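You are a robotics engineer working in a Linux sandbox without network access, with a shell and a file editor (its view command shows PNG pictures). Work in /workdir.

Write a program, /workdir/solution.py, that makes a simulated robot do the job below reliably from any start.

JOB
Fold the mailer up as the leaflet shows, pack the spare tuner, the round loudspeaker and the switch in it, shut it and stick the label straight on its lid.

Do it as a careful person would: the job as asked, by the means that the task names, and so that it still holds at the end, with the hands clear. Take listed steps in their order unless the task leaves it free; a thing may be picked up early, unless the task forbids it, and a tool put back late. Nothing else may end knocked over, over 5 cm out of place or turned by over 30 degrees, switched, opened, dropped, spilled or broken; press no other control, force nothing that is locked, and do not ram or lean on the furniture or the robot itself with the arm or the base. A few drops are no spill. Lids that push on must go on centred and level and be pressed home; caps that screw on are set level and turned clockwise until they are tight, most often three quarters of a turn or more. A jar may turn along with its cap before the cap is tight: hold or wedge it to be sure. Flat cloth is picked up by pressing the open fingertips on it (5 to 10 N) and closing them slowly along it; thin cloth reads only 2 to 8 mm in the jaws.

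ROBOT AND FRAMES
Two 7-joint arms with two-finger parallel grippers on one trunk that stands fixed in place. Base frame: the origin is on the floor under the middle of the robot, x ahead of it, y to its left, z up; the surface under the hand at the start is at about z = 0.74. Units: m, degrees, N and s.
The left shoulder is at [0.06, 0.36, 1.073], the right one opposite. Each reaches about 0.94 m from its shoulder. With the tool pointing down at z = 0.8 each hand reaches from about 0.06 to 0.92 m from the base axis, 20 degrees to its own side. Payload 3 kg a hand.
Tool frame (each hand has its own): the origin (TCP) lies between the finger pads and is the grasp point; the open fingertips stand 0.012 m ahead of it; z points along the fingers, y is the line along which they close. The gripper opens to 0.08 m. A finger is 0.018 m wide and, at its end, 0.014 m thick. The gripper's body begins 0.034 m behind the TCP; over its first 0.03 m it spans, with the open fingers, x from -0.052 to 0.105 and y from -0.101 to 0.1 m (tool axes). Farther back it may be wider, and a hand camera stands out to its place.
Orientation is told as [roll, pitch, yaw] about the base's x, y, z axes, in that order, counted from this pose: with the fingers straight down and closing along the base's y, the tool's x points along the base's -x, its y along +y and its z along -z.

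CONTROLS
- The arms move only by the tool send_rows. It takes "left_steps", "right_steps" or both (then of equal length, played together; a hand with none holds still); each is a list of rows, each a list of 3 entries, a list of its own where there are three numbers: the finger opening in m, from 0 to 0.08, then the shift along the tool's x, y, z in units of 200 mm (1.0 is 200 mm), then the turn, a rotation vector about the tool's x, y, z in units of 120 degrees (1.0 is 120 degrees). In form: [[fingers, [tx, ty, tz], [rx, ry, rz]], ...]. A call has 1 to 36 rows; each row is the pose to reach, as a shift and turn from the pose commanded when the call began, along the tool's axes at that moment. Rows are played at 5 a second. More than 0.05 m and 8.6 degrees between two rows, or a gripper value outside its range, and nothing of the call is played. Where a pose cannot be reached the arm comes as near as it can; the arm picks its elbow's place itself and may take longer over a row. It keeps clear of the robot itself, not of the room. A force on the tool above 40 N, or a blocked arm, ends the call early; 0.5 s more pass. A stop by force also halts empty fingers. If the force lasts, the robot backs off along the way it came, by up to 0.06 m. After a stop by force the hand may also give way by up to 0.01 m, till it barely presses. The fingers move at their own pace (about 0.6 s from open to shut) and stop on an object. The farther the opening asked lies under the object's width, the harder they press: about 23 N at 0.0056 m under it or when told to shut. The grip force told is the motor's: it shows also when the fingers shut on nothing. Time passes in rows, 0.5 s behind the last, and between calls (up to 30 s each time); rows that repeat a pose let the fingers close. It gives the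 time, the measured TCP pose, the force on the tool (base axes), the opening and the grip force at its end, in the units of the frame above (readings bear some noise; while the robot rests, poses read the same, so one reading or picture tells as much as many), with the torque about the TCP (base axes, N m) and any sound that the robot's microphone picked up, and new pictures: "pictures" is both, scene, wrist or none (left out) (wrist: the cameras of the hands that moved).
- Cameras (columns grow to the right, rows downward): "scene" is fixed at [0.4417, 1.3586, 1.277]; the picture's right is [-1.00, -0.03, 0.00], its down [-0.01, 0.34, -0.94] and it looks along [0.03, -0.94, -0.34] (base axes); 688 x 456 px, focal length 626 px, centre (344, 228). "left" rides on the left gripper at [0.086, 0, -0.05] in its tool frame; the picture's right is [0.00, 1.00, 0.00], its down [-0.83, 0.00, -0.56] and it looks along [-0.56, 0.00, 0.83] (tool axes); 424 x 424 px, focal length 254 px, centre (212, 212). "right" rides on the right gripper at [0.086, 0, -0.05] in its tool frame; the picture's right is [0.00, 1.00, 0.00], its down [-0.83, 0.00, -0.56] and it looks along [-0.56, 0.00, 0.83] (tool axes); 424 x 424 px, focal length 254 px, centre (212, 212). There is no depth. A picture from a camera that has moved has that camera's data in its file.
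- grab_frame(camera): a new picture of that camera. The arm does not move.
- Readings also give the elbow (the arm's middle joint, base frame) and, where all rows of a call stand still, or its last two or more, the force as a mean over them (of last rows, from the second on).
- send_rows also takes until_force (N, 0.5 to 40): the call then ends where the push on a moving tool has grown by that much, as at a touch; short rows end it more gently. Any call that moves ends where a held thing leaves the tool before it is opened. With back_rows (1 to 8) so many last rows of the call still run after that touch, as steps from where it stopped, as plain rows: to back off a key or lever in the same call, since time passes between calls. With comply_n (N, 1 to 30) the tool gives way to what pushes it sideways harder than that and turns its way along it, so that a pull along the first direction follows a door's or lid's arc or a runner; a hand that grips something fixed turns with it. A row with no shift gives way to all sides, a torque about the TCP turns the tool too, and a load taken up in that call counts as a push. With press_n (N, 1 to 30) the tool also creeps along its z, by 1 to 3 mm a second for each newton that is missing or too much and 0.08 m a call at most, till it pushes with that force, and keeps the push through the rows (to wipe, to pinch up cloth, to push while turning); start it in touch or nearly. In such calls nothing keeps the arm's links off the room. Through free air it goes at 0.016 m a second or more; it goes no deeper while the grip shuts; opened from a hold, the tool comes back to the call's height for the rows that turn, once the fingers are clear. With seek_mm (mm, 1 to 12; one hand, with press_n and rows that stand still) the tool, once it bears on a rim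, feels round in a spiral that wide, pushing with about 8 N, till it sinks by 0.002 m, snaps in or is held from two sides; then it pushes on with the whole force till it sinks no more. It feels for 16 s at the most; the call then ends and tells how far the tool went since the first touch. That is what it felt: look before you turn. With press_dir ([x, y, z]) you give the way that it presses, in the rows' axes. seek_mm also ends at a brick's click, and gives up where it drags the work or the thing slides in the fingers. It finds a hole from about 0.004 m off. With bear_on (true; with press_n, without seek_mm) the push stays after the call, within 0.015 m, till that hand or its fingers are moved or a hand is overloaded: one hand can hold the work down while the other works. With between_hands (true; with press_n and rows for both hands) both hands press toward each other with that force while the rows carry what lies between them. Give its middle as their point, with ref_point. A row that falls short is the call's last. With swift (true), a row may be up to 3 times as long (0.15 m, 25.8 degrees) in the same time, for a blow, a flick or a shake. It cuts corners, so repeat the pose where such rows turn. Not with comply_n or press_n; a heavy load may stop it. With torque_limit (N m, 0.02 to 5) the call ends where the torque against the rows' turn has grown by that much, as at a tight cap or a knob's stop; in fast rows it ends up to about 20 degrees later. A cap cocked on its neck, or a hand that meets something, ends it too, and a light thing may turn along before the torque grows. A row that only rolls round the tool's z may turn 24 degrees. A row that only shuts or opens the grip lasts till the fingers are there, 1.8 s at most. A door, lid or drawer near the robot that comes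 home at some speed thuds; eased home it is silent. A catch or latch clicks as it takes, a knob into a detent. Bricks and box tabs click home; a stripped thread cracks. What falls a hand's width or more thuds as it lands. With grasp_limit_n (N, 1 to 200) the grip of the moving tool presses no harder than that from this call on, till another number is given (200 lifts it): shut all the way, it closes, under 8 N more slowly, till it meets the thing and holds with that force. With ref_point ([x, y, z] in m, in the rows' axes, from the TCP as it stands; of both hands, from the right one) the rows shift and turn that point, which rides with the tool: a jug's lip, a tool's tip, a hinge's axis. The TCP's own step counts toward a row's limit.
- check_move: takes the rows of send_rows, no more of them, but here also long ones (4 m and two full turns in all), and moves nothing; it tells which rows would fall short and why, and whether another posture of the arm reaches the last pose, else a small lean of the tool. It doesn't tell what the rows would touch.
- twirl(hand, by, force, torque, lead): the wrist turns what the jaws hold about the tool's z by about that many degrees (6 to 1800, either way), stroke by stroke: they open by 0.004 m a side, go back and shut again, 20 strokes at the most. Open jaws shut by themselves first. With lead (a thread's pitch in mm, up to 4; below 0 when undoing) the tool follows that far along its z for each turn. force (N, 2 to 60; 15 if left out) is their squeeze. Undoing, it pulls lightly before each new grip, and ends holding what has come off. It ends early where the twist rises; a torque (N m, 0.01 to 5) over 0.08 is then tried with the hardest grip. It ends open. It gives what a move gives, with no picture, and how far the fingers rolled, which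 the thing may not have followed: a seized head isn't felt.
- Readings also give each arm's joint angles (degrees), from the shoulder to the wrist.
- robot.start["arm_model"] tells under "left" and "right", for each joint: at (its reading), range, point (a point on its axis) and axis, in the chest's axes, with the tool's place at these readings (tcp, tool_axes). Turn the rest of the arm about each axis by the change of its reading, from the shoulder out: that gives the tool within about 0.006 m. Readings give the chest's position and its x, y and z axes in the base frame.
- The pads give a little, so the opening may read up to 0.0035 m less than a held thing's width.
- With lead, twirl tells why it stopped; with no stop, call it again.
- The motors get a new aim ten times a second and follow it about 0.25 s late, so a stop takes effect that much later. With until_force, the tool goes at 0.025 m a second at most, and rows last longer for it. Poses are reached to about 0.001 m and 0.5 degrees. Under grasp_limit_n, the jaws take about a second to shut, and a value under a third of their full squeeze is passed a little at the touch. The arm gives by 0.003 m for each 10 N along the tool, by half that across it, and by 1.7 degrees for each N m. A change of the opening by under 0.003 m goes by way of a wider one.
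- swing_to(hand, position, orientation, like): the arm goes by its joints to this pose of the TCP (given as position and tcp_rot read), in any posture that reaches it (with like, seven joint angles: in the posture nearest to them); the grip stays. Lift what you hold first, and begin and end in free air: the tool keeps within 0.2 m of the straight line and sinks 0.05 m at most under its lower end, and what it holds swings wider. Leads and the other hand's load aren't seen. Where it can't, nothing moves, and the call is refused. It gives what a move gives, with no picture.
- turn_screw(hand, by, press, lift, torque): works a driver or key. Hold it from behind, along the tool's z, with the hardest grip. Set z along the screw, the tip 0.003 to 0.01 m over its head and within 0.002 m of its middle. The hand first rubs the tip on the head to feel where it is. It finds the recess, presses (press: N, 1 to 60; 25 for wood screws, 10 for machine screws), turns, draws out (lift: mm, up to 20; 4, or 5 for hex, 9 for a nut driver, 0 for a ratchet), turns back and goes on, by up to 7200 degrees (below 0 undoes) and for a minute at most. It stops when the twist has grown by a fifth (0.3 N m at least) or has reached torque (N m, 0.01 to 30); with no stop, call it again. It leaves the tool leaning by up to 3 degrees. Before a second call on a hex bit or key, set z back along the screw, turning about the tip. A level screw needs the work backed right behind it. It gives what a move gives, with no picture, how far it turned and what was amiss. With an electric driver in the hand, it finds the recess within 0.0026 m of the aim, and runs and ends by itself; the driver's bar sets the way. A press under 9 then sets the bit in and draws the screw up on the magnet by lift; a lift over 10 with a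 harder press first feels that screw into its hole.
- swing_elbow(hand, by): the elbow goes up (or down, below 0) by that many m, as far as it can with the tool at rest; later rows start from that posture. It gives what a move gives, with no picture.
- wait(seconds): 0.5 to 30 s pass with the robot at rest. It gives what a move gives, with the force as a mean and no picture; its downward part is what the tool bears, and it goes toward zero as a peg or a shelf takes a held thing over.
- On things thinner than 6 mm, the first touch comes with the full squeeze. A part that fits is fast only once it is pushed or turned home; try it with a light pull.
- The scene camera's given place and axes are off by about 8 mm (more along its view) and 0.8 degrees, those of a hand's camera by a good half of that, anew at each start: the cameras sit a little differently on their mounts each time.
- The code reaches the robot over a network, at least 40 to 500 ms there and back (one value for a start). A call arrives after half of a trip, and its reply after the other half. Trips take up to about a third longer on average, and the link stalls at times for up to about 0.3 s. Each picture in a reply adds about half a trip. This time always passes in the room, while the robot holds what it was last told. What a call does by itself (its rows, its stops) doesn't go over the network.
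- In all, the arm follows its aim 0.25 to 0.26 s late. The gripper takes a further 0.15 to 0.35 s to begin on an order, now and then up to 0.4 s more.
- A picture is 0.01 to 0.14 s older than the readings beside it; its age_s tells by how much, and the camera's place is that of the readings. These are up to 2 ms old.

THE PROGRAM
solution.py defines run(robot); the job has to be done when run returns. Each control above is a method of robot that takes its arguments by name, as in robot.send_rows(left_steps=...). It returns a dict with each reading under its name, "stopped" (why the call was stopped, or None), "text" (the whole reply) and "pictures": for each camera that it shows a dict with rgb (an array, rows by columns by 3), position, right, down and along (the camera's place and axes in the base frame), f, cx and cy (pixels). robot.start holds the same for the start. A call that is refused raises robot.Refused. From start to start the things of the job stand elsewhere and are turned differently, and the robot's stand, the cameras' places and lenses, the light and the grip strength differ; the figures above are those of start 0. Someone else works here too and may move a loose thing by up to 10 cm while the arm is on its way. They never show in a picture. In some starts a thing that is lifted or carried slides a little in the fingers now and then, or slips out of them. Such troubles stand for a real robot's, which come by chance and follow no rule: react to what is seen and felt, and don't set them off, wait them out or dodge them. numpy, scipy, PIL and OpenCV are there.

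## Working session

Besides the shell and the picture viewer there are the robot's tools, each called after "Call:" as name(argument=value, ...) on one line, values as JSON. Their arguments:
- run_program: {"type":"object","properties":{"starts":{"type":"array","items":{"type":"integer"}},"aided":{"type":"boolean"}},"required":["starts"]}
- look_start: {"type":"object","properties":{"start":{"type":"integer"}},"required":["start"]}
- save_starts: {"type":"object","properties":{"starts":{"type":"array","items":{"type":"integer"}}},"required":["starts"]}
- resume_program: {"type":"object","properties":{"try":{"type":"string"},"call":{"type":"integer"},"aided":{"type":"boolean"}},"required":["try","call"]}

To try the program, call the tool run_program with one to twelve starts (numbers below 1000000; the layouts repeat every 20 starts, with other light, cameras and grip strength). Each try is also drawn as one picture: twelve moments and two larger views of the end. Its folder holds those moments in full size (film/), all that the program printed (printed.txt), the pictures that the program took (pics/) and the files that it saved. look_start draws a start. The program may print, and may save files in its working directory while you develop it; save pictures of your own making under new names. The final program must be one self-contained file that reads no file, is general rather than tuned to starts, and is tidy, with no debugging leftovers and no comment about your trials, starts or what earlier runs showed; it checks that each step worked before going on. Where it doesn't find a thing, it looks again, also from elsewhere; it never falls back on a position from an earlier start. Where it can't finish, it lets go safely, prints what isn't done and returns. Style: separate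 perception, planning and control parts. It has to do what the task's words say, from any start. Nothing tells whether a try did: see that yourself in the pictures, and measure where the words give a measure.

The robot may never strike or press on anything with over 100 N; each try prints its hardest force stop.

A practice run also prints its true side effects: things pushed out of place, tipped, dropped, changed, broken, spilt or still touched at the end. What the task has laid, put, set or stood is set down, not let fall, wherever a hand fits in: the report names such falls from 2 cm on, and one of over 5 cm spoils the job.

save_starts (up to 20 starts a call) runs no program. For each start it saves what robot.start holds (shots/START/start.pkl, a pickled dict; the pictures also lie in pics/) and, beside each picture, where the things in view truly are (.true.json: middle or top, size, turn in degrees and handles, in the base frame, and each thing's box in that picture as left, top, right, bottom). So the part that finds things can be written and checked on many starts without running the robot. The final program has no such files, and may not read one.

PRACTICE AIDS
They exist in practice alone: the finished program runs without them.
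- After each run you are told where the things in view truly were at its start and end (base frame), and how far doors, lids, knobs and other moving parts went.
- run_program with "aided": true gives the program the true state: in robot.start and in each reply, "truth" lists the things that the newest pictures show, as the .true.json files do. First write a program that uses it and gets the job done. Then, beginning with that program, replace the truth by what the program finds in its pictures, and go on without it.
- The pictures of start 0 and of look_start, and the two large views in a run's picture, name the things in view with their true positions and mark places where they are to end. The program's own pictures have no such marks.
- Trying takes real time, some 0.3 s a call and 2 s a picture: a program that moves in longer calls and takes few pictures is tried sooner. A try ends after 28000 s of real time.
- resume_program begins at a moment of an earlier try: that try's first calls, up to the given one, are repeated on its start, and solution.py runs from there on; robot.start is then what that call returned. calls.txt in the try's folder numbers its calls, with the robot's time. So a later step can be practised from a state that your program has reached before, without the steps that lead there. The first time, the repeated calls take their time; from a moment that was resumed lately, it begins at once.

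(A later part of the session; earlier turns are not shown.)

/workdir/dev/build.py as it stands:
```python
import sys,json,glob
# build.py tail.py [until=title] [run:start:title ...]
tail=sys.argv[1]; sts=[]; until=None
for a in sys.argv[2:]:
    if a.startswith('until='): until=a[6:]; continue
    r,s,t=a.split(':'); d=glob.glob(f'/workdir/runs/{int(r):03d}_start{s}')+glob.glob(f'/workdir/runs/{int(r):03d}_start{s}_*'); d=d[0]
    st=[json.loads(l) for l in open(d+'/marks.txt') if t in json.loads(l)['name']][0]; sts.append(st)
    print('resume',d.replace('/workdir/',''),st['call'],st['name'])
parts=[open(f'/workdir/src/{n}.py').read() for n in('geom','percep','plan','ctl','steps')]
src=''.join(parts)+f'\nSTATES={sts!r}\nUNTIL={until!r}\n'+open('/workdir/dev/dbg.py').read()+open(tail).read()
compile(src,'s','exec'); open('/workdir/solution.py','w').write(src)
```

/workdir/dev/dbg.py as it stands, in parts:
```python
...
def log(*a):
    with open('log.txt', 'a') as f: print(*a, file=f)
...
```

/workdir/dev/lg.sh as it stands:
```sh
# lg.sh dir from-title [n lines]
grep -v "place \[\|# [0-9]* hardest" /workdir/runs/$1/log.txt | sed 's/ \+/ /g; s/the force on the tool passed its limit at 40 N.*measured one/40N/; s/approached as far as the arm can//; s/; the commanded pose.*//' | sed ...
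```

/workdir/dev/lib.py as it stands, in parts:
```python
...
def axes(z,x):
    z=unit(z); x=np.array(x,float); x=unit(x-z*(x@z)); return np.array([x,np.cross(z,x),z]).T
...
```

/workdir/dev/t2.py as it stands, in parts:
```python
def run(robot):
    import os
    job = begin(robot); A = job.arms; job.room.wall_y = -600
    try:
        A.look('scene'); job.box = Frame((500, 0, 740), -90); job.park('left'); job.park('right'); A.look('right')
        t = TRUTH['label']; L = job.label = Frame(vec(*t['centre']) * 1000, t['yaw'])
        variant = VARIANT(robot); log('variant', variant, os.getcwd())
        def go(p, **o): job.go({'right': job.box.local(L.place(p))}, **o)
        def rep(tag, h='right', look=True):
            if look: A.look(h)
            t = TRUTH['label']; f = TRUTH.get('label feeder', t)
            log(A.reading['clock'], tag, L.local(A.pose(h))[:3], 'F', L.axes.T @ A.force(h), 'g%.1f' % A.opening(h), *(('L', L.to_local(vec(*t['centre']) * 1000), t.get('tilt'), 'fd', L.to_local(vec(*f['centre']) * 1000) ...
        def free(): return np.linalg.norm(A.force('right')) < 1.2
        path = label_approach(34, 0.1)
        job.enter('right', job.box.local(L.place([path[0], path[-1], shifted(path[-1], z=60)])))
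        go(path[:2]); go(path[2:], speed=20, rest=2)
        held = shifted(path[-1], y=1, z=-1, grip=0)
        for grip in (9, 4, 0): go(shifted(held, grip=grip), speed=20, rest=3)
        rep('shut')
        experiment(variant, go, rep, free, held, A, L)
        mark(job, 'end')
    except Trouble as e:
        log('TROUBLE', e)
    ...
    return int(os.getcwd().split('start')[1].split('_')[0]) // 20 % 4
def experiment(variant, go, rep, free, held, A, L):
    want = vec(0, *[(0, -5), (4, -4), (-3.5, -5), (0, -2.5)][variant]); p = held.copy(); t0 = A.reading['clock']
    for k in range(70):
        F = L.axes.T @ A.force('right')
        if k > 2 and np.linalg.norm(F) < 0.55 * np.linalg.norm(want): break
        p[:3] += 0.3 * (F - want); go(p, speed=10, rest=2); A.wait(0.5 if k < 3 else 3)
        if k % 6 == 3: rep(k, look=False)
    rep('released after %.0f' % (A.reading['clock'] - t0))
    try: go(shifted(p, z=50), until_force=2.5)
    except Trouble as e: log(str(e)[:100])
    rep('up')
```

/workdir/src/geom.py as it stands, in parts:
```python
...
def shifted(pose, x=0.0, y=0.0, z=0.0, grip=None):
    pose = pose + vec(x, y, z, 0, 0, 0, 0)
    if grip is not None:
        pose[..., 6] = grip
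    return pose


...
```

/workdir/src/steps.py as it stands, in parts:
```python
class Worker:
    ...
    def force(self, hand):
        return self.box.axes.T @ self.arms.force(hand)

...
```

```bash
cd /workdir && python - <<'E'
s=open('dev/t2.py').read()
s=s.replace("        for grip in (9, 4, 0): go(shifted(held, grip=grip), speed=20, rest=3)\n","        for grip in (9, 4, 0)[:1 if variant == 3 else 3]: go(shifted(held, grip=grip), speed=20, rest=3)\n")
s=s[:s.index('def experiment')]+'''def experiment(variant, go, rep, free, held, A, L):
    p = held.copy(); t0 = A.reading['clock']
    if variant == 3: p[6] = 9
    if variant < 2: go(p, rest=5, grasp_limit_n=(3, 8)[variant]); rep('limit %.1f' % A.reading['right_gripper_force'], look=False)
    for k in range(14):
        F = L.axes.T @ A.force('right')
        if np.linalg.norm(F[1:]) < 6.5: p = shifted(p, y=-0.6, z=0.8)
        if variant == 2 and k in (3, 7): go(shifted(p, grip=3), rest=3); rep('open', look=False)
        go(p, speed=10, rest=4); rep(k, look=False)
    rep('done', look=True)
    try: go(shifted(p, z=40), until_force=3.5)
    except Trouble as e: log(str(e)[:100])
    rep('up')
'''
open('dev/t2.py','w').write(s)
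E
python dev/build.py dev/t2.py
```

```text
(no output)
```

Call:
run_program(starts=[11,31,51,71], aided=true)

```text
start 11: the program ran to its end; ended at 41 s after 30 calls; force stops 0; side effects: pc label is still touched; picture: runs/080_start11/film.png
truly, at the start (base frame, m): mailer middle [0.476, 0.173, 0.741], turned -80.0 degrees; spare tuner middle [0.786, 0.52, 0.753], turned 16.0 degrees; mailer inside top [0.48, 0.174, 0.743], turned -80.0 degrees; round loudspeaker middle [0.71, 0.493, 0.757], turned -74.0 degrees; switch middle [0.634, 0.469, 0.755], turned -74.0 degrees; label middle [0.557, -0.14, 0.815], turned -122.0 degrees; mailer right wall top middle [0.503, 0.023, 0.741], turned to 0.0 degrees (shut 90.0, open 0.0); mailer right outer wall middle [0.498, 0.054, 0.741], turned to -0.0 degrees (shut 90.0, open 0.0); mailer right inner wall middle [0.508, -0.006, 0.741], turned to 0.0 degrees (shut 90.0, open 0.0); mailer right back ear middle [0.575, 0.075, 0.741], turned to 0.0 degrees (shut 90.0, open 0.0); mailer left inner wall middle [0.444, 0.352, 0.741], turned to 0.0 degrees (shut 90.0, open 0.0); mailer left wall top middle [0.45, 0.322, 0.741], turned to 0.0 degrees (shut 90.0, open 0.0); mailer right front ear middle [0.418, 0.047, 0.741], turned to -0.0 degrees (shut 90.0, open 0.0); mailer right lid wing middle [0.653, 0.101, 0.741], turned to 0.0 degrees (shut 90.0, open 0.0); mailer left outer wall middle [0.455, 0.292, 0.741], turned to -0.0 degrees (shut 90.0, open 0.0); label feeder middle [0.599, -0.167, 0.777], turned -122.0 degrees
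truly, at the end (base frame, m): mailer middle [0.476, 0.173, 0.741], turned -80.0 degrees; spare tuner middle [0.786, 0.52, 0.753], turned 16.0 degrees; mailer inside top [0.48, 0.174, 0.743], turned -80.0 degrees; round loudspeaker middle [0.71, 0.493, 0.757], turned -74.0 degrees; switch middle [0.634, 0.469, 0.755], turned -74.0 degrees; label middle [0.553, -0.141, 0.823], turned -121.0 degrees; label feeder middle [0.595, -0.166, 0.778], turned -121.0 degrees; mailer right inner wall middle [0.508, -0.006, 0.741], turned to 0.0 degrees (shut 90.0, open 0.0); mailer right wall top middle [0.503, 0.023, 0.741], turned to 0.0 degrees (shut 90.0, open 0.0); mailer right outer wall middle [0.498, 0.054, 0.741], turned to -0.0 degrees (shut 90.0, open 0.0); mailer right back ear middle [0.575, 0.075, 0.741], turned to 0.0 degrees (shut 90.0, open 0.0); mailer right front ear middle [0.418, 0.047, 0.741], turned to -0.0 degrees (shut 90.0, open 0.0); mailer right lid wing middle [0.653, 0.101, 0.741], turned to 0.0 degrees (shut 90.0, open 0.0); mailer left inner wall middle [0.444, 0.352, 0.741], turned to 0.0 degrees (shut 90.0, open 0.0); mailer back wall middle [0.556, 0.187, 0.741], turned to -0.0 degrees (shut 90.0, open 0.0); mailer front wall middle [0.397, 0.159, 0.741], turned to 0.0 degrees (shut 90.0, open 0.0)
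truly, parts that move: mailer right wall top turns from 90 (shut) to 0 (open) degrees: 0 at the start, 0 to 0 on the way, 0 at the end; mailer right outer wall turns from 90 (shut) to 0 (open) degrees: -0 at the start, -0 to -0 on the way, -0 at the end; mailer right inner wall turns from 90 (shut) to 0 (open) degrees: 0 at the start, 0 to 0 on the way, 0 at the end; mailer right back ear turns from 90 (shut) to 0 (open) degrees: 0 at the start, 0 to 0 on the way, 0 at the end; mailer left inner wall turns from 90 (shut) to 0 (open) degrees: 0 at the start, 0 to 0 on the way, 0 at the end; mailer left wall top turns from 90 (shut) to 0 (open) degrees: 0 at the start, 0 to 0 on the way, 0 at the end; mailer right front ear turns from 90 (shut) to 0 (open) degrees: -0 at the start, -0 to -0 on the way, -0 at the end; mailer right lid wing turns from 90 (shut) to 0 (open) degrees: 0 at the start, 0 to 0 on the way, 0 at the end

start 31: the program ran to its end; ended at 50 s after 32 calls; force stops 0; side effects: pc label is still touched; picture: runs/080_start31/film.png
truly, at the start (base frame, m): mailer middle [0.476, 0.173, 0.741], turned -80.0 degrees; spare tuner middle [0.785, 0.52, 0.753], turned 16.0 degrees; mailer inside top [0.48, 0.174, 0.743], turned -80.0 degrees; round loudspeaker middle [0.71, 0.493, 0.757], turned -74.0 degrees; switch middle [0.634, 0.469, 0.755], turned -74.0 degrees; label middle [0.557, -0.14, 0.815], turned -122.0 degrees; mailer leaflet middle [0.883, 0.017, 0.873], turned -98.0 degrees; label feeder middle [0.599, -0.167, 0.777], turned -122.0 degrees; mailer left inner wall middle [0.444, 0.352, 0.741], turned to 0.0 degrees (shut 90.0, open 0.0); mailer right lid wing middle [0.653, 0.101, 0.741], turned to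 0.0 degrees (shut 90.0, open 0.0); mailer right back ear middle [0.575, 0.075, 0.741], turned to 0.0 degrees (shut 90.0, open 0.0); mailer left wall top middle [0.45, 0.322, 0.741], turned to 0.0 degrees (shut 90.0, open 0.0); mailer left outer wall middle [0.455, 0.292, 0.741], turned to -0.0 degrees (shut 90.0, open 0.0); mailer left front ear middle [0.378, 0.271, 0.741], turned to -0.0 degrees (shut 90.0, open 0.0); mailer right inner wall middle [0.508, -0.006, 0.741], turned to 0.0 degrees (shut 90.0, open 0.0); mailer right wall top middle [0.503, 0.023, 0.741], turned to 0.0 degrees (shut 90.0, open 0.0)
truly, at the end (base frame, m): mailer middle [0.476, 0.173, 0.741], turned -80.0 degrees; spare tuner middle [0.785, 0.52, 0.753], turned 16.0 degrees; mailer inside top [0.48, 0.174, 0.743], turned -80.0 degrees; round loudspeaker middle [0.71, 0.493, 0.757], turned -74.0 degrees; switch middle [0.634, 0.469, 0.755], turned -74.0 degrees; label middle [0.556, -0.141, 0.822], turned -122.0 degrees; label feeder middle [0.599, -0.167, 0.778], turned -122.0 degrees; mailer right inner wall middle [0.508, -0.006, 0.741], turned to 0.0 degrees (shut 90.0, open 0.0); mailer right wall top middle [0.503, 0.023, 0.741], turned to 0.0 degrees (shut 90.0, open 0.0); mailer right outer wall middle [0.497, 0.054, 0.741], turned to -0.0 degrees (shut 90.0, open 0.0); mailer right back ear middle [0.575, 0.075, 0.741], turned to 0.0 degrees (shut 90.0, open 0.0); mailer right front ear middle [0.418, 0.048, 0.741], turned to -0.0 degrees (shut 90.0, open 0.0); mailer right lid wing middle [0.653, 0.101, 0.741], turned to 0.0 degrees (shut 90.0, open 0.0); mailer left inner wall middle [0.444, 0.352, 0.741], turned to 0.0 degrees (shut 90.0, open 0.0); mailer left wall top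 middle [0.45, 0.322, 0.741], turned to 0.0 degrees (shut 90.0, open 0.0); mailer left outer wall middle [0.455, 0.292, 0.741], turned to -0.0 degrees (shut 90.0, open 0.0)
truly, parts that move: mailer left inner wall turns from 90 (shut) to 0 (open) degrees: 0 at the start, 0 to 0 on the way, 0 at the end; mailer right lid wing turns from 90 (shut) to 0 (open) degrees: 0 at the start, 0 to 0 on the way, 0 at the end; mailer right back ear turns from 90 (shut) to 0 (open) degrees: 0 at the start, 0 to 0 on the way, 0 at the end; mailer left wall top turns from 90 (shut) to 0 (open) degrees: 0 at the start, 0 to 0 on the way, 0 at the end; mailer left outer wall turns from 90 (shut) to 0 (open) degrees: -0 at the start, -0 to -0 on the way, -0 at the end; mailer left front ear turns from 90 (shut) to 0 (open) degrees: -0 at the start, -0 to -0 on the way, -0 at the end; mailer right inner wall turns from 90 (shut) to 0 (open) degrees: 0 at the start, 0 to 0 on the way, 0 at the end; mailer right wall top turns from 90 (shut) to 0 (open) degrees: 0 at the start, 0 to 0 on the way, 0 at the end

start 51: the program ran to its end; ended at 49 s after 32 calls; force stops 0; side effects: pc label is still touched; picture: runs/080_start51/film.png
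truly, at the start (base frame, m): mailer middle [0.476, 0.173, 0.741], turned -80.0 degrees; spare tuner middle [0.785, 0.52, 0.753], turned 16.0 degrees; mailer inside top [0.48, 0.174, 0.743], turned -80.0 degrees; round loudspeaker middle [0.71, 0.493, 0.757], turned -74.0 degrees; switch middle [0.634, 0.469, 0.755], turned -74.0 degrees; label middle [0.557, -0.14, 0.815], turned -122.0 degrees; mailer leaflet middle [0.883, 0.017, 0.873], turned -98.0 degrees; mailer right lid wing middle [0.653, 0.101, 0.741], turned to 0.0 degrees (shut 90.0, open 0.0); label feeder middle [0.599, -0.167, 0.777], turned -122.0 degrees; mailer right back ear middle [0.575, 0.075, 0.741], turned to 0.0 degrees (shut 90.0, open 0.0); mailer left inner wall middle [0.444, 0.352, 0.741], turned to 0.0 degrees (shut 90.0, open 0.0); mailer right inner wall middle [0.508, -0.006, 0.741], turned to 0.0 degrees (shut 90.0, open 0.0); mailer left wall top middle [0.45, 0.322, 0.741], turned to 0.0 degrees (shut 90.0, open 0.0); mailer right wall top middle [0.503, 0.023, 0.741], turned to 0.0 degrees (shut 90.0, open 0.0); mailer right outer wall middle [0.497, 0.054, 0.741], turned to -0.0 degrees (shut 90.0, open 0.0); mailer left outer wall middle [0.455, 0.292, 0.741], turned to -0.0 degrees (shut 90.0, open 0.0)
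truly, at the end (base frame, m): mailer middle [0.476, 0.173, 0.741], turned -80.0 degrees; spare tuner middle [0.785, 0.52, 0.753], turned 16.0 degrees; mailer inside top [0.48, 0.174, 0.743], turned -80.0 degrees; round loudspeaker middle [0.71, 0.493, 0.757], turned -74.0 degrees; switch middle [0.634, 0.469, 0.755], turned -74.0 degrees; label middle [0.556, -0.141, 0.825], turned -121.0 degrees; label feeder middle [0.598, -0.167, 0.779], turned -121.0 degrees; mailer right inner wall middle [0.508, -0.006, 0.741], turned to 0.0 degrees (shut 90.0, open 0.0); mailer right outer wall middle [0.497, 0.054, 0.741], turned to -0.0 degrees (shut 90.0, open 0.0); mailer right back ear middle [0.575, 0.075, 0.741], turned to 0.0 degrees (shut 90.0, open 0.0); mailer right front ear middle [0.418, 0.048, 0.741], turned to -0.0 degrees (shut 90.0, open 0.0); mailer right lid wing middle [0.653, 0.101, 0.741], turned to 0.0 degrees (shut 90.0, open 0.0); mailer left inner wall middle [0.444, 0.352, 0.741], turned to 0.0 degrees (shut 90.0, open 0.0); mailer back wall middle [0.556, 0.187, 0.741], turned to -0.0 degrees (shut 90.0, open 0.0); mailer front wall middle [0.397, 0.159, 0.741], turned to 0.0 degrees (shut 90.0, open 0.0); mailer left wall top middle [0.45, 0.322, 0.741], turned to 0.0 degrees (shut 90.0, open 0.0)
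truly, parts that move: mailer right lid wing turns from 90 (shut) to 0 (open) degrees: 0 at the start, 0 to 0 on the way, 0 at the end; mailer right back ear turns from 90 (shut) to 0 (open) degrees: 0 at the start, 0 to 0 on the way, 0 at the end; mailer left inner wall turns from 90 (shut) to 0 (open) degrees: 0 at the start, 0 to 0 on the way, 0 at the end; mailer right inner wall turns from 90 (shut) to 0 (open) degrees: 0 at the start, 0 to 0 on the way, 0 at the end; mailer left wall top turns from 90 (shut) to 0 (open) degrees: 0 at the start, 0 to 0 on the way, 0 at the end; mailer right wall top turns from 90 (shut) to 0 (open) degrees: 0 at the start, 0 to 0 on the way, 0 at the end; mailer right outer wall turns from 90 (shut) to 0 (open) degrees: -0 at the start, -0 to -0 on the way, -0 at the end; mailer left outer wall turns from 90 (shut) to 0 (open) degrees: -0 at the start, -0 to -0 on the way, -0 at the end

start 71: the program ran to its end; ended at 43 s after 27 calls; force stops 0; side effects: none; picture: runs/080_start71/film.png
truly, at the start (base frame, m): mailer middle [0.476, 0.173, 0.741], turned -80.0 degrees; spare tuner middle [0.786, 0.52, 0.753], turned 16.0 degrees; mailer inside top [0.48, 0.174, 0.743], turned -80.0 degrees; round loudspeaker middle [0.71, 0.493, 0.757], turned -74.0 degrees; switch middle [0.634, 0.469, 0.755], turned -74.0 degrees; label middle [0.557, -0.14, 0.815], turned -122.0 degrees; label feeder middle [0.599, -0.167, 0.777], turned -122.0 degrees; mailer left inner wall middle [0.444, 0.352, 0.741], turned to 0.0 degrees (shut 90.0, open 0.0); mailer right inner wall middle [0.508, -0.006, 0.741], turned to 0.0 degrees (shut 90.0, open 0.0); mailer right back ear middle [0.575, 0.075, 0.741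], turned to 0.0 degrees (shut 90.0, open 0.0); mailer leaflet middle [0.883, 0.017, 0.873], turned -98.0 degrees; mailer right wall top middle [0.503, 0.023, 0.741], turned to 0.0 degrees (shut 90.0, open 0.0); mailer right lid wing middle [0.653, 0.101, 0.741], turned to 0.0 degrees (shut 90.0, open 0.0); mailer left wall top middle [0.45, 0.322, 0.741], turned to 0.0 degrees (shut 90.0, open 0.0); mailer right outer wall middle [0.498, 0.054, 0.741], turned to -0.0 degrees (shut 90.0, open 0.0); mailer left outer wall middle [0.455, 0.292, 0.741], turned to -0.0 degrees (shut 90.0, open 0.0)
truly, at the end (base frame, m): mailer middle [0.476, 0.173, 0.741], turned -80.0 degrees; spare tuner middle [0.786, 0.52, 0.753], turned 16.0 degrees; mailer inside top [0.48, 0.174, 0.743], turned -80.0 degrees; round loudspeaker middle [0.71, 0.493, 0.757], turned -74.0 degrees; switch middle [0.634, 0.469, 0.755], turned -74.0 degrees; label middle [0.557, -0.14, 0.815], turned -122.0 degrees; label feeder middle [0.599, -0.167, 0.777], turned -122.0 degrees; mailer right inner wall middle [0.508, -0.006, 0.741], turned to 0.0 degrees (shut 90.0, open 0.0); mailer right wall top middle [0.503, 0.023, 0.741], turned to 0.0 degrees (shut 90.0, open 0.0); mailer right outer wall middle [0.498, 0.054, 0.741], turned to -0.0 degrees (shut 90.0, open 0.0); mailer right back ear middle [0.575, 0.075, 0.741], turned to 0.0 degrees (shut 90.0, open 0.0); mailer right front ear middle [0.418, 0.047, 0.741], turned to -0.0 degrees (shut 90.0, open 0.0); mailer right lid wing middle [0.653, 0.101, 0.741], turned to 0.0 degrees (shut 90.0, open 0.0); mailer back wall middle [0.556, 0.187, 0.741], turned to -0.0 degrees (shut 90.0, open 0.0); mailer front wall middle [0.397, 0.159, 0.741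], turned to 0.0 degrees (shut 90.0, open 0.0); mailer left inner wall middle [0.444, 0.352, 0.741], turned to 0.0 degrees (shut 90.0, open 0.0)
truly, parts that move: mailer left inner wall turns from 90 (shut) to 0 (open) degrees: 0 at the start, 0 to 0 on the way, 0 at the end; mailer right inner wall turns from 90 (shut) to 0 (open) degrees: 0 at the start, 0 to 0 on the way, 0 at the end; mailer right back ear turns from 90 (shut) to 0 (open) degrees: 0 at the start, 0 to 0 on the way, 0 at the end; mailer right wall top turns from 90 (shut) to 0 (open) degrees: 0 at the start, 0 to 0 on the way, 0 at the end; mailer right lid wing turns from 90 (shut) to 0 (open) degrees: 0 at the start, 0 to 0 on the way, 0 at the end; mailer left wall top turns from 90 (shut) to 0 (open) degrees: 0 at the start, 0 to 0 on the way, 0 at the end; mailer right outer wall turns from 90 (shut) to 0 (open) degrees: -0 at the start, -0 to -0 on the way, -0 at the end; mailer left outer wall turns from 90 (shut) to 0 (open) degrees: -0 at the start, -0 to -0 on the way, -0 at the end
```

```bash
cd /workdir && for d in runs/080*; do echo "## $d"; grep -v "^  #" $d/log.txt | sed 's/ \+/ /g; s/\[ /[/g' | cut -c1-130 | head -24; done
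```

```text
## runs/080_start11
variant 0 /workdir/runs/080_start11
15.5 shut [-1.1 -26.2 11.3] F [0.2 -1.9 0.1] g0.4 L [0. 0. 7.] 0 fd [0.1 50.8 -38. ] 0
17.5 limit 38.5 [-1.1 -26.2 11.3] F [-0.1 -3. -0.1] g0.4
19.1 0 [-0.9 -26.4 11.3] F [-4. -1.8 -1.6] g0.4
20.6 1 [-0.8 -26.3 11.3] F [-3.9 -1.7 -1.6] g0.4
22.2 2 [-0. -26.6 11.4] F [-3.1 -0.2 -3.7] g0.4
23.8 3 [-0.1 -26. 13. ] F [-0.1 2. -5.1] g0.4
25.4 4 [-0.1 -26.5 13.1] F [-0.8 3.4 -6. ] g0.4
26.9 5 [-0.4 -26.9 13.2] F [-0.6 2.9 -5.9] g0.4
28.5 6 [-0. -27.1 13.6] F [-0.8 2.3 -5.3] g0.4
30.1 7 [0.3 -27.3 13.7] F [-1.1 3.5 -6.1] g0.4
31.6 8 [0.3 -27.4 13.9] F [-0.6 3.2 -6. ] g0.4
33.2 9 [0.2 -27.7 13.9] F [-0.6 2.9 -5.5] g0.4
34.8 10 [0.6 -27.9 14.1] F [-1.2 2.1 -5.8] g0.4
36.3 11 [0.7 -28. 15.3] F [-1.3 4.3 -12.8] g0.4
37.9 12 [0.8 -28.4 15.4] F [-0.6 3.5 -12.4] g0.4
39.5 13 [1. -28.7 15.3] F [-0.2 2.8 -11.7] g0.4
39.5 done [1. -28.7 15.3] F [-0.2 2.8 -11.7] g0.4 L [2.8 -0.6 9. ] 2 fd [1.7 48.2 -36. ] 2
stopped in row 1 (right hand): the force on the tool changed by as much as was asked; the commanded 
40.5 up [0.9 -31. 14.2] F [3.8 -3.6 -7.2] g0.4 L [3. -2.9 8. ] 1 fd [1.9 46. -37. ] 1
== end call 30 clock 40.5
## runs/080_start31
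variant 1 /workdir/runs/080_start31
20.8 shut [-0.2 -26.4 11.3] F [0. -1.5 0.1] g0.1 L [0. 0. 7.] 0 fd [0.6 49.9 -38. ] 0
23.2 limit 33.2 [-0.3 -26.4 11.3] F [0.4 -2.7 -0.1] g0.1
25.0 0 [-0.3 -26.4 11.5] F [-0.8 -1.4 -4.6] g0.1
26.7 1 [-0.1 -26.1 12.2] F [-0.5 -1. -5.7] g0.1
28.4 2 [-0.2 -26.4 12.1] F [1. -0.6 -6. ] g0.1
30.3 3 [0.1 -26.4 13. ] F [-0.9 2.2 -7.8] g0.1
32.0 4 [-0. -26.6 13.2] F [-0.4 1.5 -7.4] g0.1
33.8 5 [0. -26.9 13.3] F [-0.4 1. -9.5] g0.1
35.5 6 [0. -27. 13.5] F [-0.3 0.4 -10.1] g0.1
37.3 7 [-0.2 -27.5 13.4] F [-0.2 -0.5 -9.4] g0.1
39.1 8 [-0.2 -27.5 13.4] F [-0.2 -1. -9.2] g0.1
40.8 9 [-0.3 -27.7 13.5] F [-0.6 -1.6 -8.9] g0.1
42.6 10 [-0.2 -27.7 13.6] F [-0.8 -1.9 -8.7] g0.1
44.4 11 [-0.2 -27.8 13.6] F [-0.9 -2.1 -8.3] g0.1
46.2 12 [-0.2 -27.8 13.6] F [-0.6 -2.1 -8.3] g0.1
47.9 13 [-0.1 -27.8 13.6] F [-0.8 -2. -8.5] g0.1
47.9 done [-0.1 -27.8 13.6] F [-0.8 -2. -8.5] g0.1 L [0.8 0.5 8. ] 1 fd [0.6 49.9 -37. ] 1
stopped in row 1 (right hand): the force on the tool changed by as much as was asked; the commanded 
49.4 up [0.1 -28.3 13. ] F [-0.3 -3.8 -7.5] g0.1 L [0.5 -0.8 7. ] 0 fd [0.6 49.9 -37. ] 0
== end call 32 clock 49.4
## runs/080_start51
variant 2 /workdir/runs/080_start51
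18.1 shut [-0.1 -26.6 11.5] F [-0.1 -2. 0.1] g0.5 L [0. 0. 7.] 0 fd [0.1 50.8 -38. ] 0
20.0 0 [-0.1 -26.7 11.6] F [-0.7 -1.2 -1.9] g0.5
21.7 1 [-0.1 -26.5 11.9] F [-0.3 -2. -2.2] g0.5
23.4 2 [-0.2 -26.3 12. ] F [-1.6 1.3 -4.7] g0.5
25.7 open [-0.2 -26.2 14.1] F [0.6 2.4 -2.3] g3.1
27.8 3 [-0.2 -29.6 13.7] F [-0.8 -2. -0.4] g0.2
29.4 4 [0. -29.5 14. ] F [-2.5 -1.1 -2.8] g0.2
31.1 5 [0. -29.5 14. ] F [-2.3 -1.4 -2.9] g0.2
32.8 6 [0.1 -28.5 15.4] F [-1. 0.6 -4.4] g0.2
34.7 open [-0.2 -29.6 18.7] F [0.2 0. -1.7] g2.6
36.7 7 [0.3 -32.1 15.7] F [-0.8 -3.2 -1. ] g0.1
38.4 8 [0.3 -32.1 15.7] F [-0.5 -2.7 -2. ] g0.1
40.1 9 [0.2 -30.9 17.6] F [-0.1 -2. -2.6] g0.1
41.8 10 [0.5 -30.8 18.1] F [-1.7 1. -4.6] g0.1
43.4 11 [0.4 -30.6 18.6] F [-0.1 1.1 -4.4] g0.1
45.1 12 [0.3 -30.7 18.8] F [0.4 3.4 -6.3] g0.1
46.8 13 [0.3 -30.8 18.8] F [0.5 3.1 -5.8] g0.1
46.8 done [0.3 -30.8 18.8] F [0.5 3.1 -5.8] g0.1 L [1.2 1.9 10. ] 2 fd [0.6 49.9 -36. ] 2
stopped in row 1 (right hand): the force on the tool changed by as much as was asked; the commanded 
48.2 up [0.5 -32.2 19. ] F [2. -1.3 -9.9] g0.1 L [1.4 -0.3 10. ] 2 fd [1.2 49.1 -36. ] 2
== end call 32 clock 48.2
## runs/080_start71
variant 3 /workdir/runs/080_start71
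14.1 shut [0.5 -25.5 12. ] F [-0.1 0. -0. ] g9.3 L [0. 0. 5.] 0 fd [0.6 49.9 -38. ] 0
16.3 0 [-0. -26.2 13.3] F [-0.1 0.3 -0.2] g9.3
18.0 1 [0.1 -26.1 14.3] F [-0.1 -0.1 0. ] g9.3
19.8 2 [-0.3 -27.3 15.2] F [0.1 0. -0. ] g9.3
21.6 3 [0.5 -27.6 15.1] F [-0.1 0. -0.2] g9.3
23.4 4 [-0.1 -28.5 16.1] F [0.1 -0.3 -0.1] g9.3
25.1 5 [-0. -28.7 17.1] F [0. -0. 0.1] g9.3
26.9 6 [-0.4 -29.6 17.1] F [0.1 0.1 0. ] g9.3
28.6 7 [-0.9 -30.4 18.1] F [0.4 -0. -0.1] g9.3
30.4 8 [0. -30.8 18.2] F [0.1 0. 0.1] g9.3
32.2 9 [-0.3 -30.7 19.3] F [-0. -0. -0.3] g9.3
33.9 10 [-0.6 -31.6 20. ] F [-0.2 -0.1 0.1] g9.3
35.7 11 [-0.5 -31.8 21.1] F [-0.1 0.1 -0. ] g9.3
37.6 12 [-0. -32.8 22.6] F [0.1 -0.2 0.1] g9.3
39.4 13 [-0. -32.8 22.6] F [0.1 -0.2 -0. ] g9.3
39.4 done [-0. -32.8 22.6] F [0.1 -0.2 -0. ] g9.3 L [0. 0. 7.] 0 fd [0.6 49.9 -38. ] 0
42.1 up [-0.9 -31.8 63.5] F [0.3 -0.8 -0.9] g9.3 L [0. 0. 0.] 0 fd [0.6 49.9 -38. ] 0
== end call 27 clock 42.1
```

```bash
cd /workdir && ls runs/079_start71/pics runs/079_start71/film | head -40; python - <<'E'
from PIL import Image
import glob
fs=sorted(glob.glob('runs/079_start71/pics/*right.png'))[-4:]
ims=[Image.open(f).convert('RGB') for f in fs]
W=Image.new('RGB',(424*len(ims),424))
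for i,m in enumerate(ims): W.paste(m,(424*i,0))
W.save('view/m.png')
E
```

```text
runs/079_start71/film:
00_0s.png
01_0s.png
02_6s.png
03_13s.png
04_18s.png
05_24s.png
06_32s.png
07_38s.png
08_47s.png
09_54s.png
10_63s.png
11_66s.png

runs/079_start71/pics:
000_left.json
000_left.png
000_right.json
000_right.png
000_scene.json
000_scene.png
001_scene.json
001_scene.png
003_right.json
003_right.png
015_right.json
015_right.png
042_right.json
042_right.png
044_right.json
044_right.png
```

View /workdir/view/m.png

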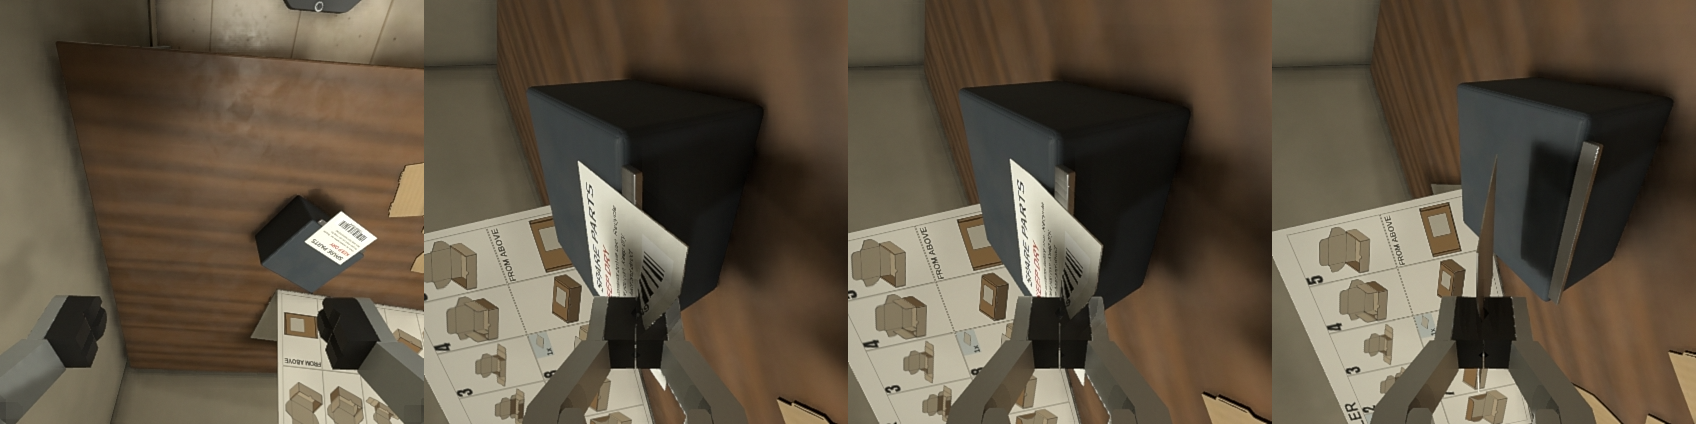

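```bash
cd /workdir && python - <<'E'
from PIL import Image
import glob,re
def near(d,ns):
    fs=sorted(glob.glob(f'runs/{d}/pics/*_right.png')+glob.glob(f'runs/{d}/pics/*_left.png'))
    return fs
for d in ('076_start1','074_start17'):
    print([f.split('/')[-1] for f in near(d,0)][-14:])
E
W=170 sh dev/lg.sh 076_start1 'stick the' 30
```

```text
['595_right.png', '598_right.png', '601_right.png', '608_right.png', '625_right.png', '627_right.png', '641_right.png', '643_right.png', '653_right.png', '662_right.png', '672_left.png', '675_left.png', '706_left.png', '712_left.png']
['576_right.png', '605_right.png', '608_right.png', '611_right.png', '623_left.png', '625_left.png', '636_left.png', '639_left.png', '648_left.png', '657_left.png', '667_right.png', '670_right.png', '706_right.png', '711_right.png']
== stick the label on call 547 clock 1251.1
 label grips [(4.2, 'right', 37, -30), (4.2, 'right', 46, -30), (4.5, 'right', 56, -30), (5.2, 'right', 44, -0.1), (6.1, 'right', 34, -0.1)]
[556] 1273.8 laid [ 2.1 -28.1 22.8] F[-0. -0.3 0.2] g0.0 label [512.9 -5.7 19.5] 22 tilt 0 [0.815, 0.816]
[572] 1308.3 gripped [ 2.5 -25.8 11. ] F[-0.1 -1.8 -0.1] g0.6 label [-0.4 -0.5 7. ] -0 tilt 0 [0.815, 0.829]
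[574] 1310.8 pull [ 1.9 -23.8 18.6] F[ 0.3 6.1 -14. ] g0.6 label [-1.1 0.7 13. ] -0 tilt 4 [0.82, 0.837]
[587] 1378.7 waited [ 2.9 -26.6 21.9] F[0. 0. 0.1] g0.6 label [-0.4 -0.5 12. ] -0 tilt 17 [0.815, 0.839]
[589] 1383.0 up [ 2.4 -27.4 71.5] F[ 0.2 0.5 -0.1] g0.6 label [-0.9 -2.4 56. ] -0 tilt 30 [0.852, 0.889]
 refused right it found no way there; nothing moved
 split right 3
[599] 1402.7 laid [ 2.8 -28.5 22.4] F[ 0.2 -0.4 0.3] g0.6 label [-5.6 -1.9 16.5] -0 tilt 25 [0.796, 0.829]
[605] pressed l:[15.2 20.1 73.6] F[1. -2.2 10.3] g14.3 | d(0.8,-0.8,-0.2) z-0 bw=91 fw=88 lfe=89 liw=89 llw=89 lwt=90 l=91 riw=88 rlw=98 rwt=91 tf=88
[607] 1422.6 off [ 2.6 -53. 42.4] F[ 0. 0.1 -0.1] g6.7 label [-3.1 -5.5 1.5] 5 tilt 2 [0.796, 0.798]
 label at [-3.5 -5.5 0. ] 5.0
== press the label down call 618 clock 1441.9
 label at [-3.5 -5.5 0. ] 5.0
[628] pressed l:[10. 15.6 69.6] F[-1.1 -4.4 10.9] g0.0 | d(0.6,-0.1,-0.1) z-0 bw=91 fw=88 lfe=89 liw=89 llw=89 low=90 lwt=90 l=92 riw=88 row=90 rwt=91 tf=88
[630] pressed l:[-16.1 13.5 69.5] F[-1.1 -3.6 9. ] g0.0 | d(0.6,-0.1,-0.1) z-0 bw=91 fw=88 lfe=89 liw=89 llw=89 low=90 lwt=90 l=92 riw=88 row=90 rwt=91 tf=88
[632] pressed l:[35.4 17.4 69.5] F[-1.3 -3.7 8.9] g0.0 | d(0.6,-0.1,-0.1) z0 bw=91 fw=88 lfe=89 liw=89 llw=89 low=90 lwt=90 l=92 riw=88 row=90 rwt=91 tf=88
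[635] pressed l:[12.1 -5.4 68.4] F[-1.6 -3.4 9.2] g0.0 | d(0.8,0.0,-0.1) z-0 bw=91 fw=88 lfe=89 liw=89 llw=89 low=90 lwt=90 l=92 riw=88 row=90 rwt=91 tf=88
[638] pressed l:[-14.1 -7.8 68.3] F[-1.3 -4.3 10.9] g0.0 | d(0.9,0.0,-0.1) z-0 bw=90 fw=88 lfe=89 liw=89 llw=89 low=90 lwt=90 l=92 riw=88 row=90 rwt=91 tf=87
[641] pressed l:[38.1 -3. 68.6] F[-0.1 -2.5 10.9] g0.0 | d(0.8,0.1,-0.1) z-0 bw=90 fw=88 lfe=89 liw=89 llw=89 low=90 lwt=90 l=92 riw=88 row=90 rwt=91 tf=87
[644] pressed l:[13.6 -27. 67.5] F[-2.3 -4. 9.7] g0.0 | d(0.8,0.1,-0.2) z-0 bw=90 fw=88 lfe=89 liw=89 llw=89 low=90 lwt=90 l=92 riw=88 row=90 rwt=91 tf=87
[647] pressed l:[-12.8 -29.1 67.2] F[-0.9 -3.9 9.2] g0.0 | d(0.8,0.3,-0.2) z-0 bw=90 fw=88 lfe=89 liw=89 llw=89 low=90 lwt=90 l=92 riw=88 row=90 rwt=91 tf=87
[650] pressed l:[39.4 -24. 67.6] F[-1.6 -3.6 9.4] g0.0 | d(0.9,0.6,-0.1) z-0 bw=90 fw=88 lfe=89 liw=89 llw=89 low=90 lwt=90 l=92 riw=88 row=90 rwt=91 tf=87
[651] 1495.2 dabbed [ 24.1 -24.3 48.1] F[-0.2 0.7 -0.4] g0.0 label [-3.2 -4.6 0.5] 5 tilt 3 [0.794, 0.798]
 label at [-3.2 -3.7 0. ] 4.9
== end call 657 clock 1501.6
```

```bash
cd /workdir && python - <<'E'
from PIL import Image
fs=[f'runs/076_start1/pics/{n}_right.png' for n in (641,643,653,662)]+[f'runs/074_start17/pics/{n}_left.png' for n in (625,636,639,648)]
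ims=[Image.open(f).convert('RGB') for f in fs]
W=Image.new('RGB',(424*4,848))
for i,m in enumerate(ims): W.paste(m,(424*(i%4),424*(i//4)))
W.save('view/m.png')
E
```

```text
(no output)
```

View /workdir/view/m.png

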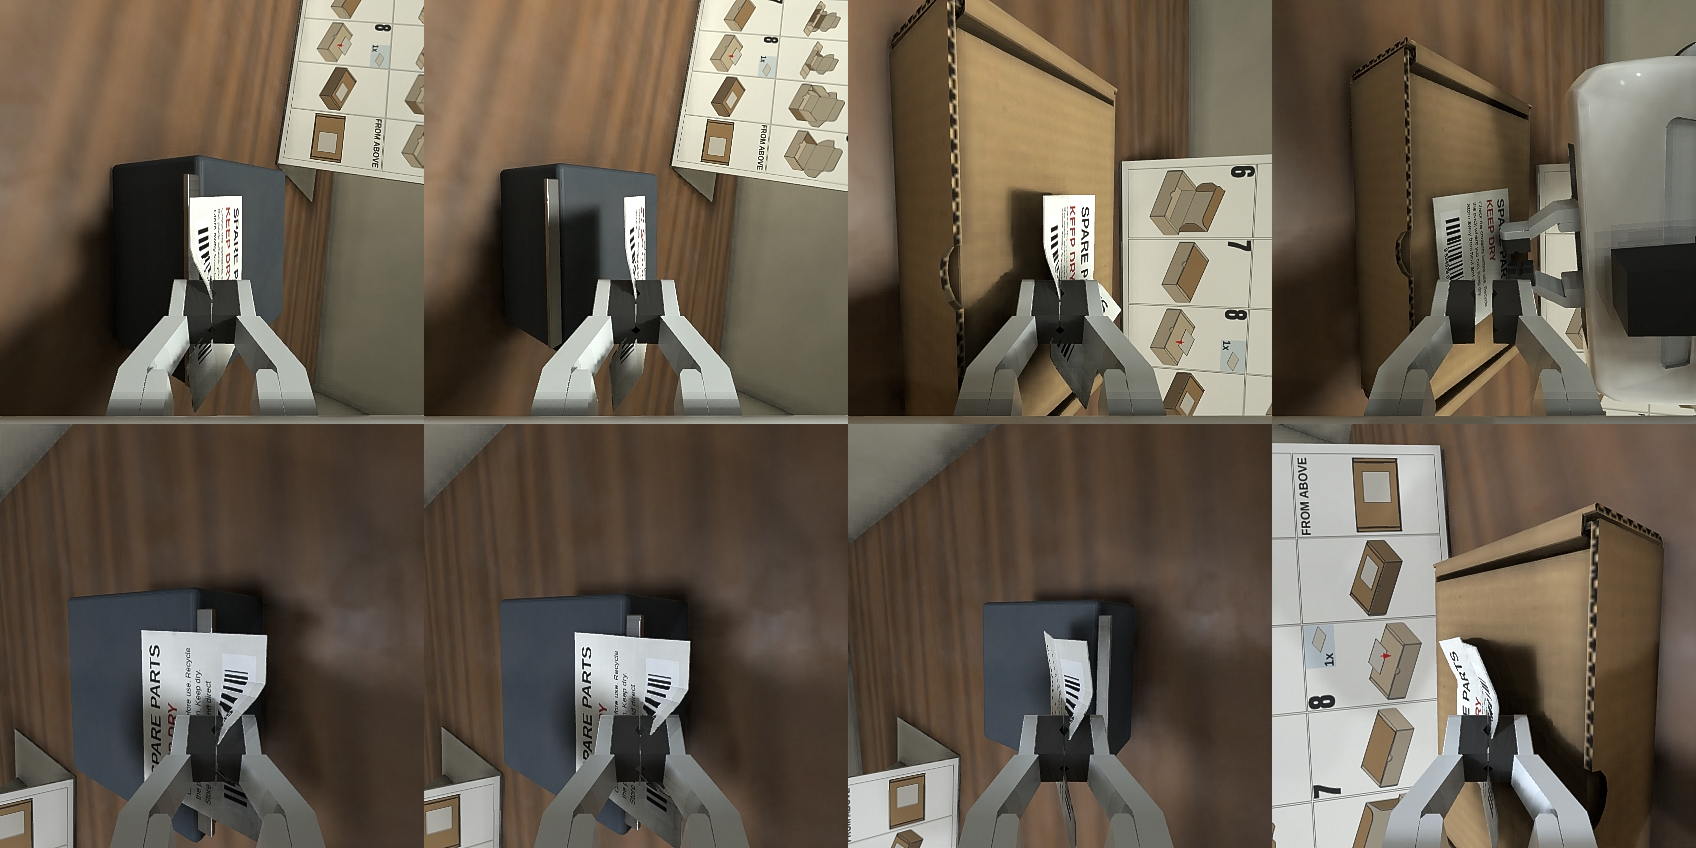

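```bash
cd /workdir && W=190 sh dev/lg.sh 076_start13 'stick the' 60 | cut -c1-190; tail -n 12 runs/076_start13/calls.txt | cut -c1-260
```

```text
== stick the label on call 560 clock 1315.7
 label grips [(5.1, 'right', 44, -0.1), (5.2, 'right', 46, -50), (5.2, 'right', 34, 0.1), (5.4, 'right', 34, -0.1), (5.4, 'right', 56, -50)]
[569] 1340.7 laid [ 0.1 -28.2 23.1] F[ 0.3 -0.2 0.1] g0.0 label [ 458.1 -182.3 19.5] 19 tilt 0 [0.815, 0.816]
 posture right [ 69. -33. -62. 141. 146. -15. -89.] strain 2.4 [0.2 0.5 0. 0.2 0. 0. 0. 0. 1.2 0.2]
[585] 1375.5 gripped [ 0. -24. 12.7] F[-0.4 0.7 3.6] g0.6 label [-0.1 -0. 8. ] -0 tilt 0 [0.815, 0.831]
[587] 1378.1 pull [ -0.2 -25.4 17.8] F[ 0. 5.6 -13.9] g0.6 label [-0.2 -2.3 12. ] -0 tilt 2 [0.818, 0.836]
[592] 1401.3 waited [ 0.3 -26.5 21.3] F[ 0.1 -0. 0.1] g0.6 label [ 0.3 -1.4 12. ] -0 tilt 13 [0.815, 0.838]
[594] 1405.7 up [ 0.1 -26.9 71.5] F[-0.4 0.1 0.1] g0.6 label [ 0.1 -5.9 49. ] -0 tilt 50 [0.839, 0.89]
 refused right it found no way there; nothing moved
 split right 3
 refused right it found no way there; nothing moved
 split right 2
 refused right it found no way there; nothing moved
 split right 1
 refused right it found no way there; nothing moved
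TROUBLE no hand reaches it [-13.3 -18.4 0. 140.9 0.3 57.4 -0.5] [ 70.1 -34.2 -60.1 142.4 136.2 -15.5 -77.7]
 refused right it found no way there; nothing moved
 split right 3
 refused right it found no way there; nothing moved
 split right 2
 refused right it found no way there; nothing moved
 split right 1
 refused right it found no way there; nothing moved
GAVE UP the right arm finds no way
589 1384.1 s wait
590 1389.8 s wait
591 1395.5 s wait
592 1401.3 s wait
593 1401.5 s grab_frame
594 1405.7 s send_rows
595 1405.9 s grab_frame
596 1407.9 s send_rows
597 1408.9 s swing_to
598 1410.2 s send_rows
599 1413.4 s swing_to
600 1414.8 s swing_to
```

```bash
cd /workdir && python - <<'E'
import json,glob,numpy as np
for d in sorted(glob.glob('runs/0[5-7]*')):
    try: M=[json.loads(l) for l in open(d+'/marks.txt')]
    except: continue
    out=[]
    for n in ('label feeder','spare tuner','round loudspeaker','switch','order board','mailer leaflet'):
        prev=None;pn=None
        for m in M:
            t=m.get('truth',{}).get(n)
            if t:
                c=np.array(t['centre'][:2])*1000
                if prev is not None and np.linalg.norm(c-prev)>15 and not (n in('spare tuner','round loudspeaker','switch') and np.linalg.norm(c-np.array(m['truth']['mailer']['centre'][:2])*1000)<110): out.append((n,pn,round(float(np.linalg.norm(c-prev)))))
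                prev=c
            pn=m['name']
    if out: print(d[5:],out)
E
grep -l "has moved" runs/*/log.txt | wc -l; grep -h "TROUBLE" runs/07[0-6]*/log.txt | cut -c1-70 | sort | uniq -c | sort -rn | head -20
```

```text
075_start16 [('label feeder', 'stick the label on', 80)]
076_start16 [('label feeder', 'stick the label on', 96)]
1
      3 TROUBLE the label is not to be seen [ -4.1 -32.2   0.3 152.5   0.1  59
      3 TROUBLE stopped in row 5 (left hand): the force on the tool passed its
      1 TROUBLE the right arm finds no way [ -6.6 -35.    0.4 154.5   0.4  60.
      1 TROUBLE the right arm finds no way [ -4.1 -32.2   0.3 152.6   0.1  59.
      1 TROUBLE the loudspeaker is not to be seen [ 21.4 -14.7  -1.6 134.9  16
      1 TROUBLE the left hand does not hold the tuner [-81.3  51.3  65.2 153.7
      1 TROUBLE the left hand does not hold the switch [ 29.2  29.8  15.9 126.
      1 TROUBLE the left hand does not hold the switch [ 19.6  23.5  20.6 138.
      1 TROUBLE the left hand does not hold the switch [ -89.6   55.6   66.9  
      1 TROUBLE the left hand does not hold the switch [  5.5  20.1   1.3 155.
      1 TROUBLE the left hand does not hold the loudspeaker [-79.1  57.2  63.6
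      1 TROUBLE the label is not to be seen [ -6.6 -35.    0.4 154.5   0.4  60
      1 TROUBLE the label is not seen straight on the lid [ 32.8  12.8   1.1 1
      1 TROUBLE the label is not seen straight on the lid [ 32.   12.2   1.8 1
      1 TROUBLE the label is not seen straight on the lid [ 32.   11.3   1.4 1
      1 TROUBLE the label is not seen straight on the lid [ 31.4  11.7   2.2 1
      1 TROUBLE the label is not seen on the lid [ 35.8   8.6   4.8 101.6  -8.
      1 TROUBLE the label is not seen on the lid [ 34.5   8.9   6.2 101.4  -8.
      1 TROUBLE the label is not seen on the lid [ 31.8   8.7   9.1 101.7  -9.
      1 TROUBLE the fingers slipped off the front wall [ -22.5   49.9   56.   
```

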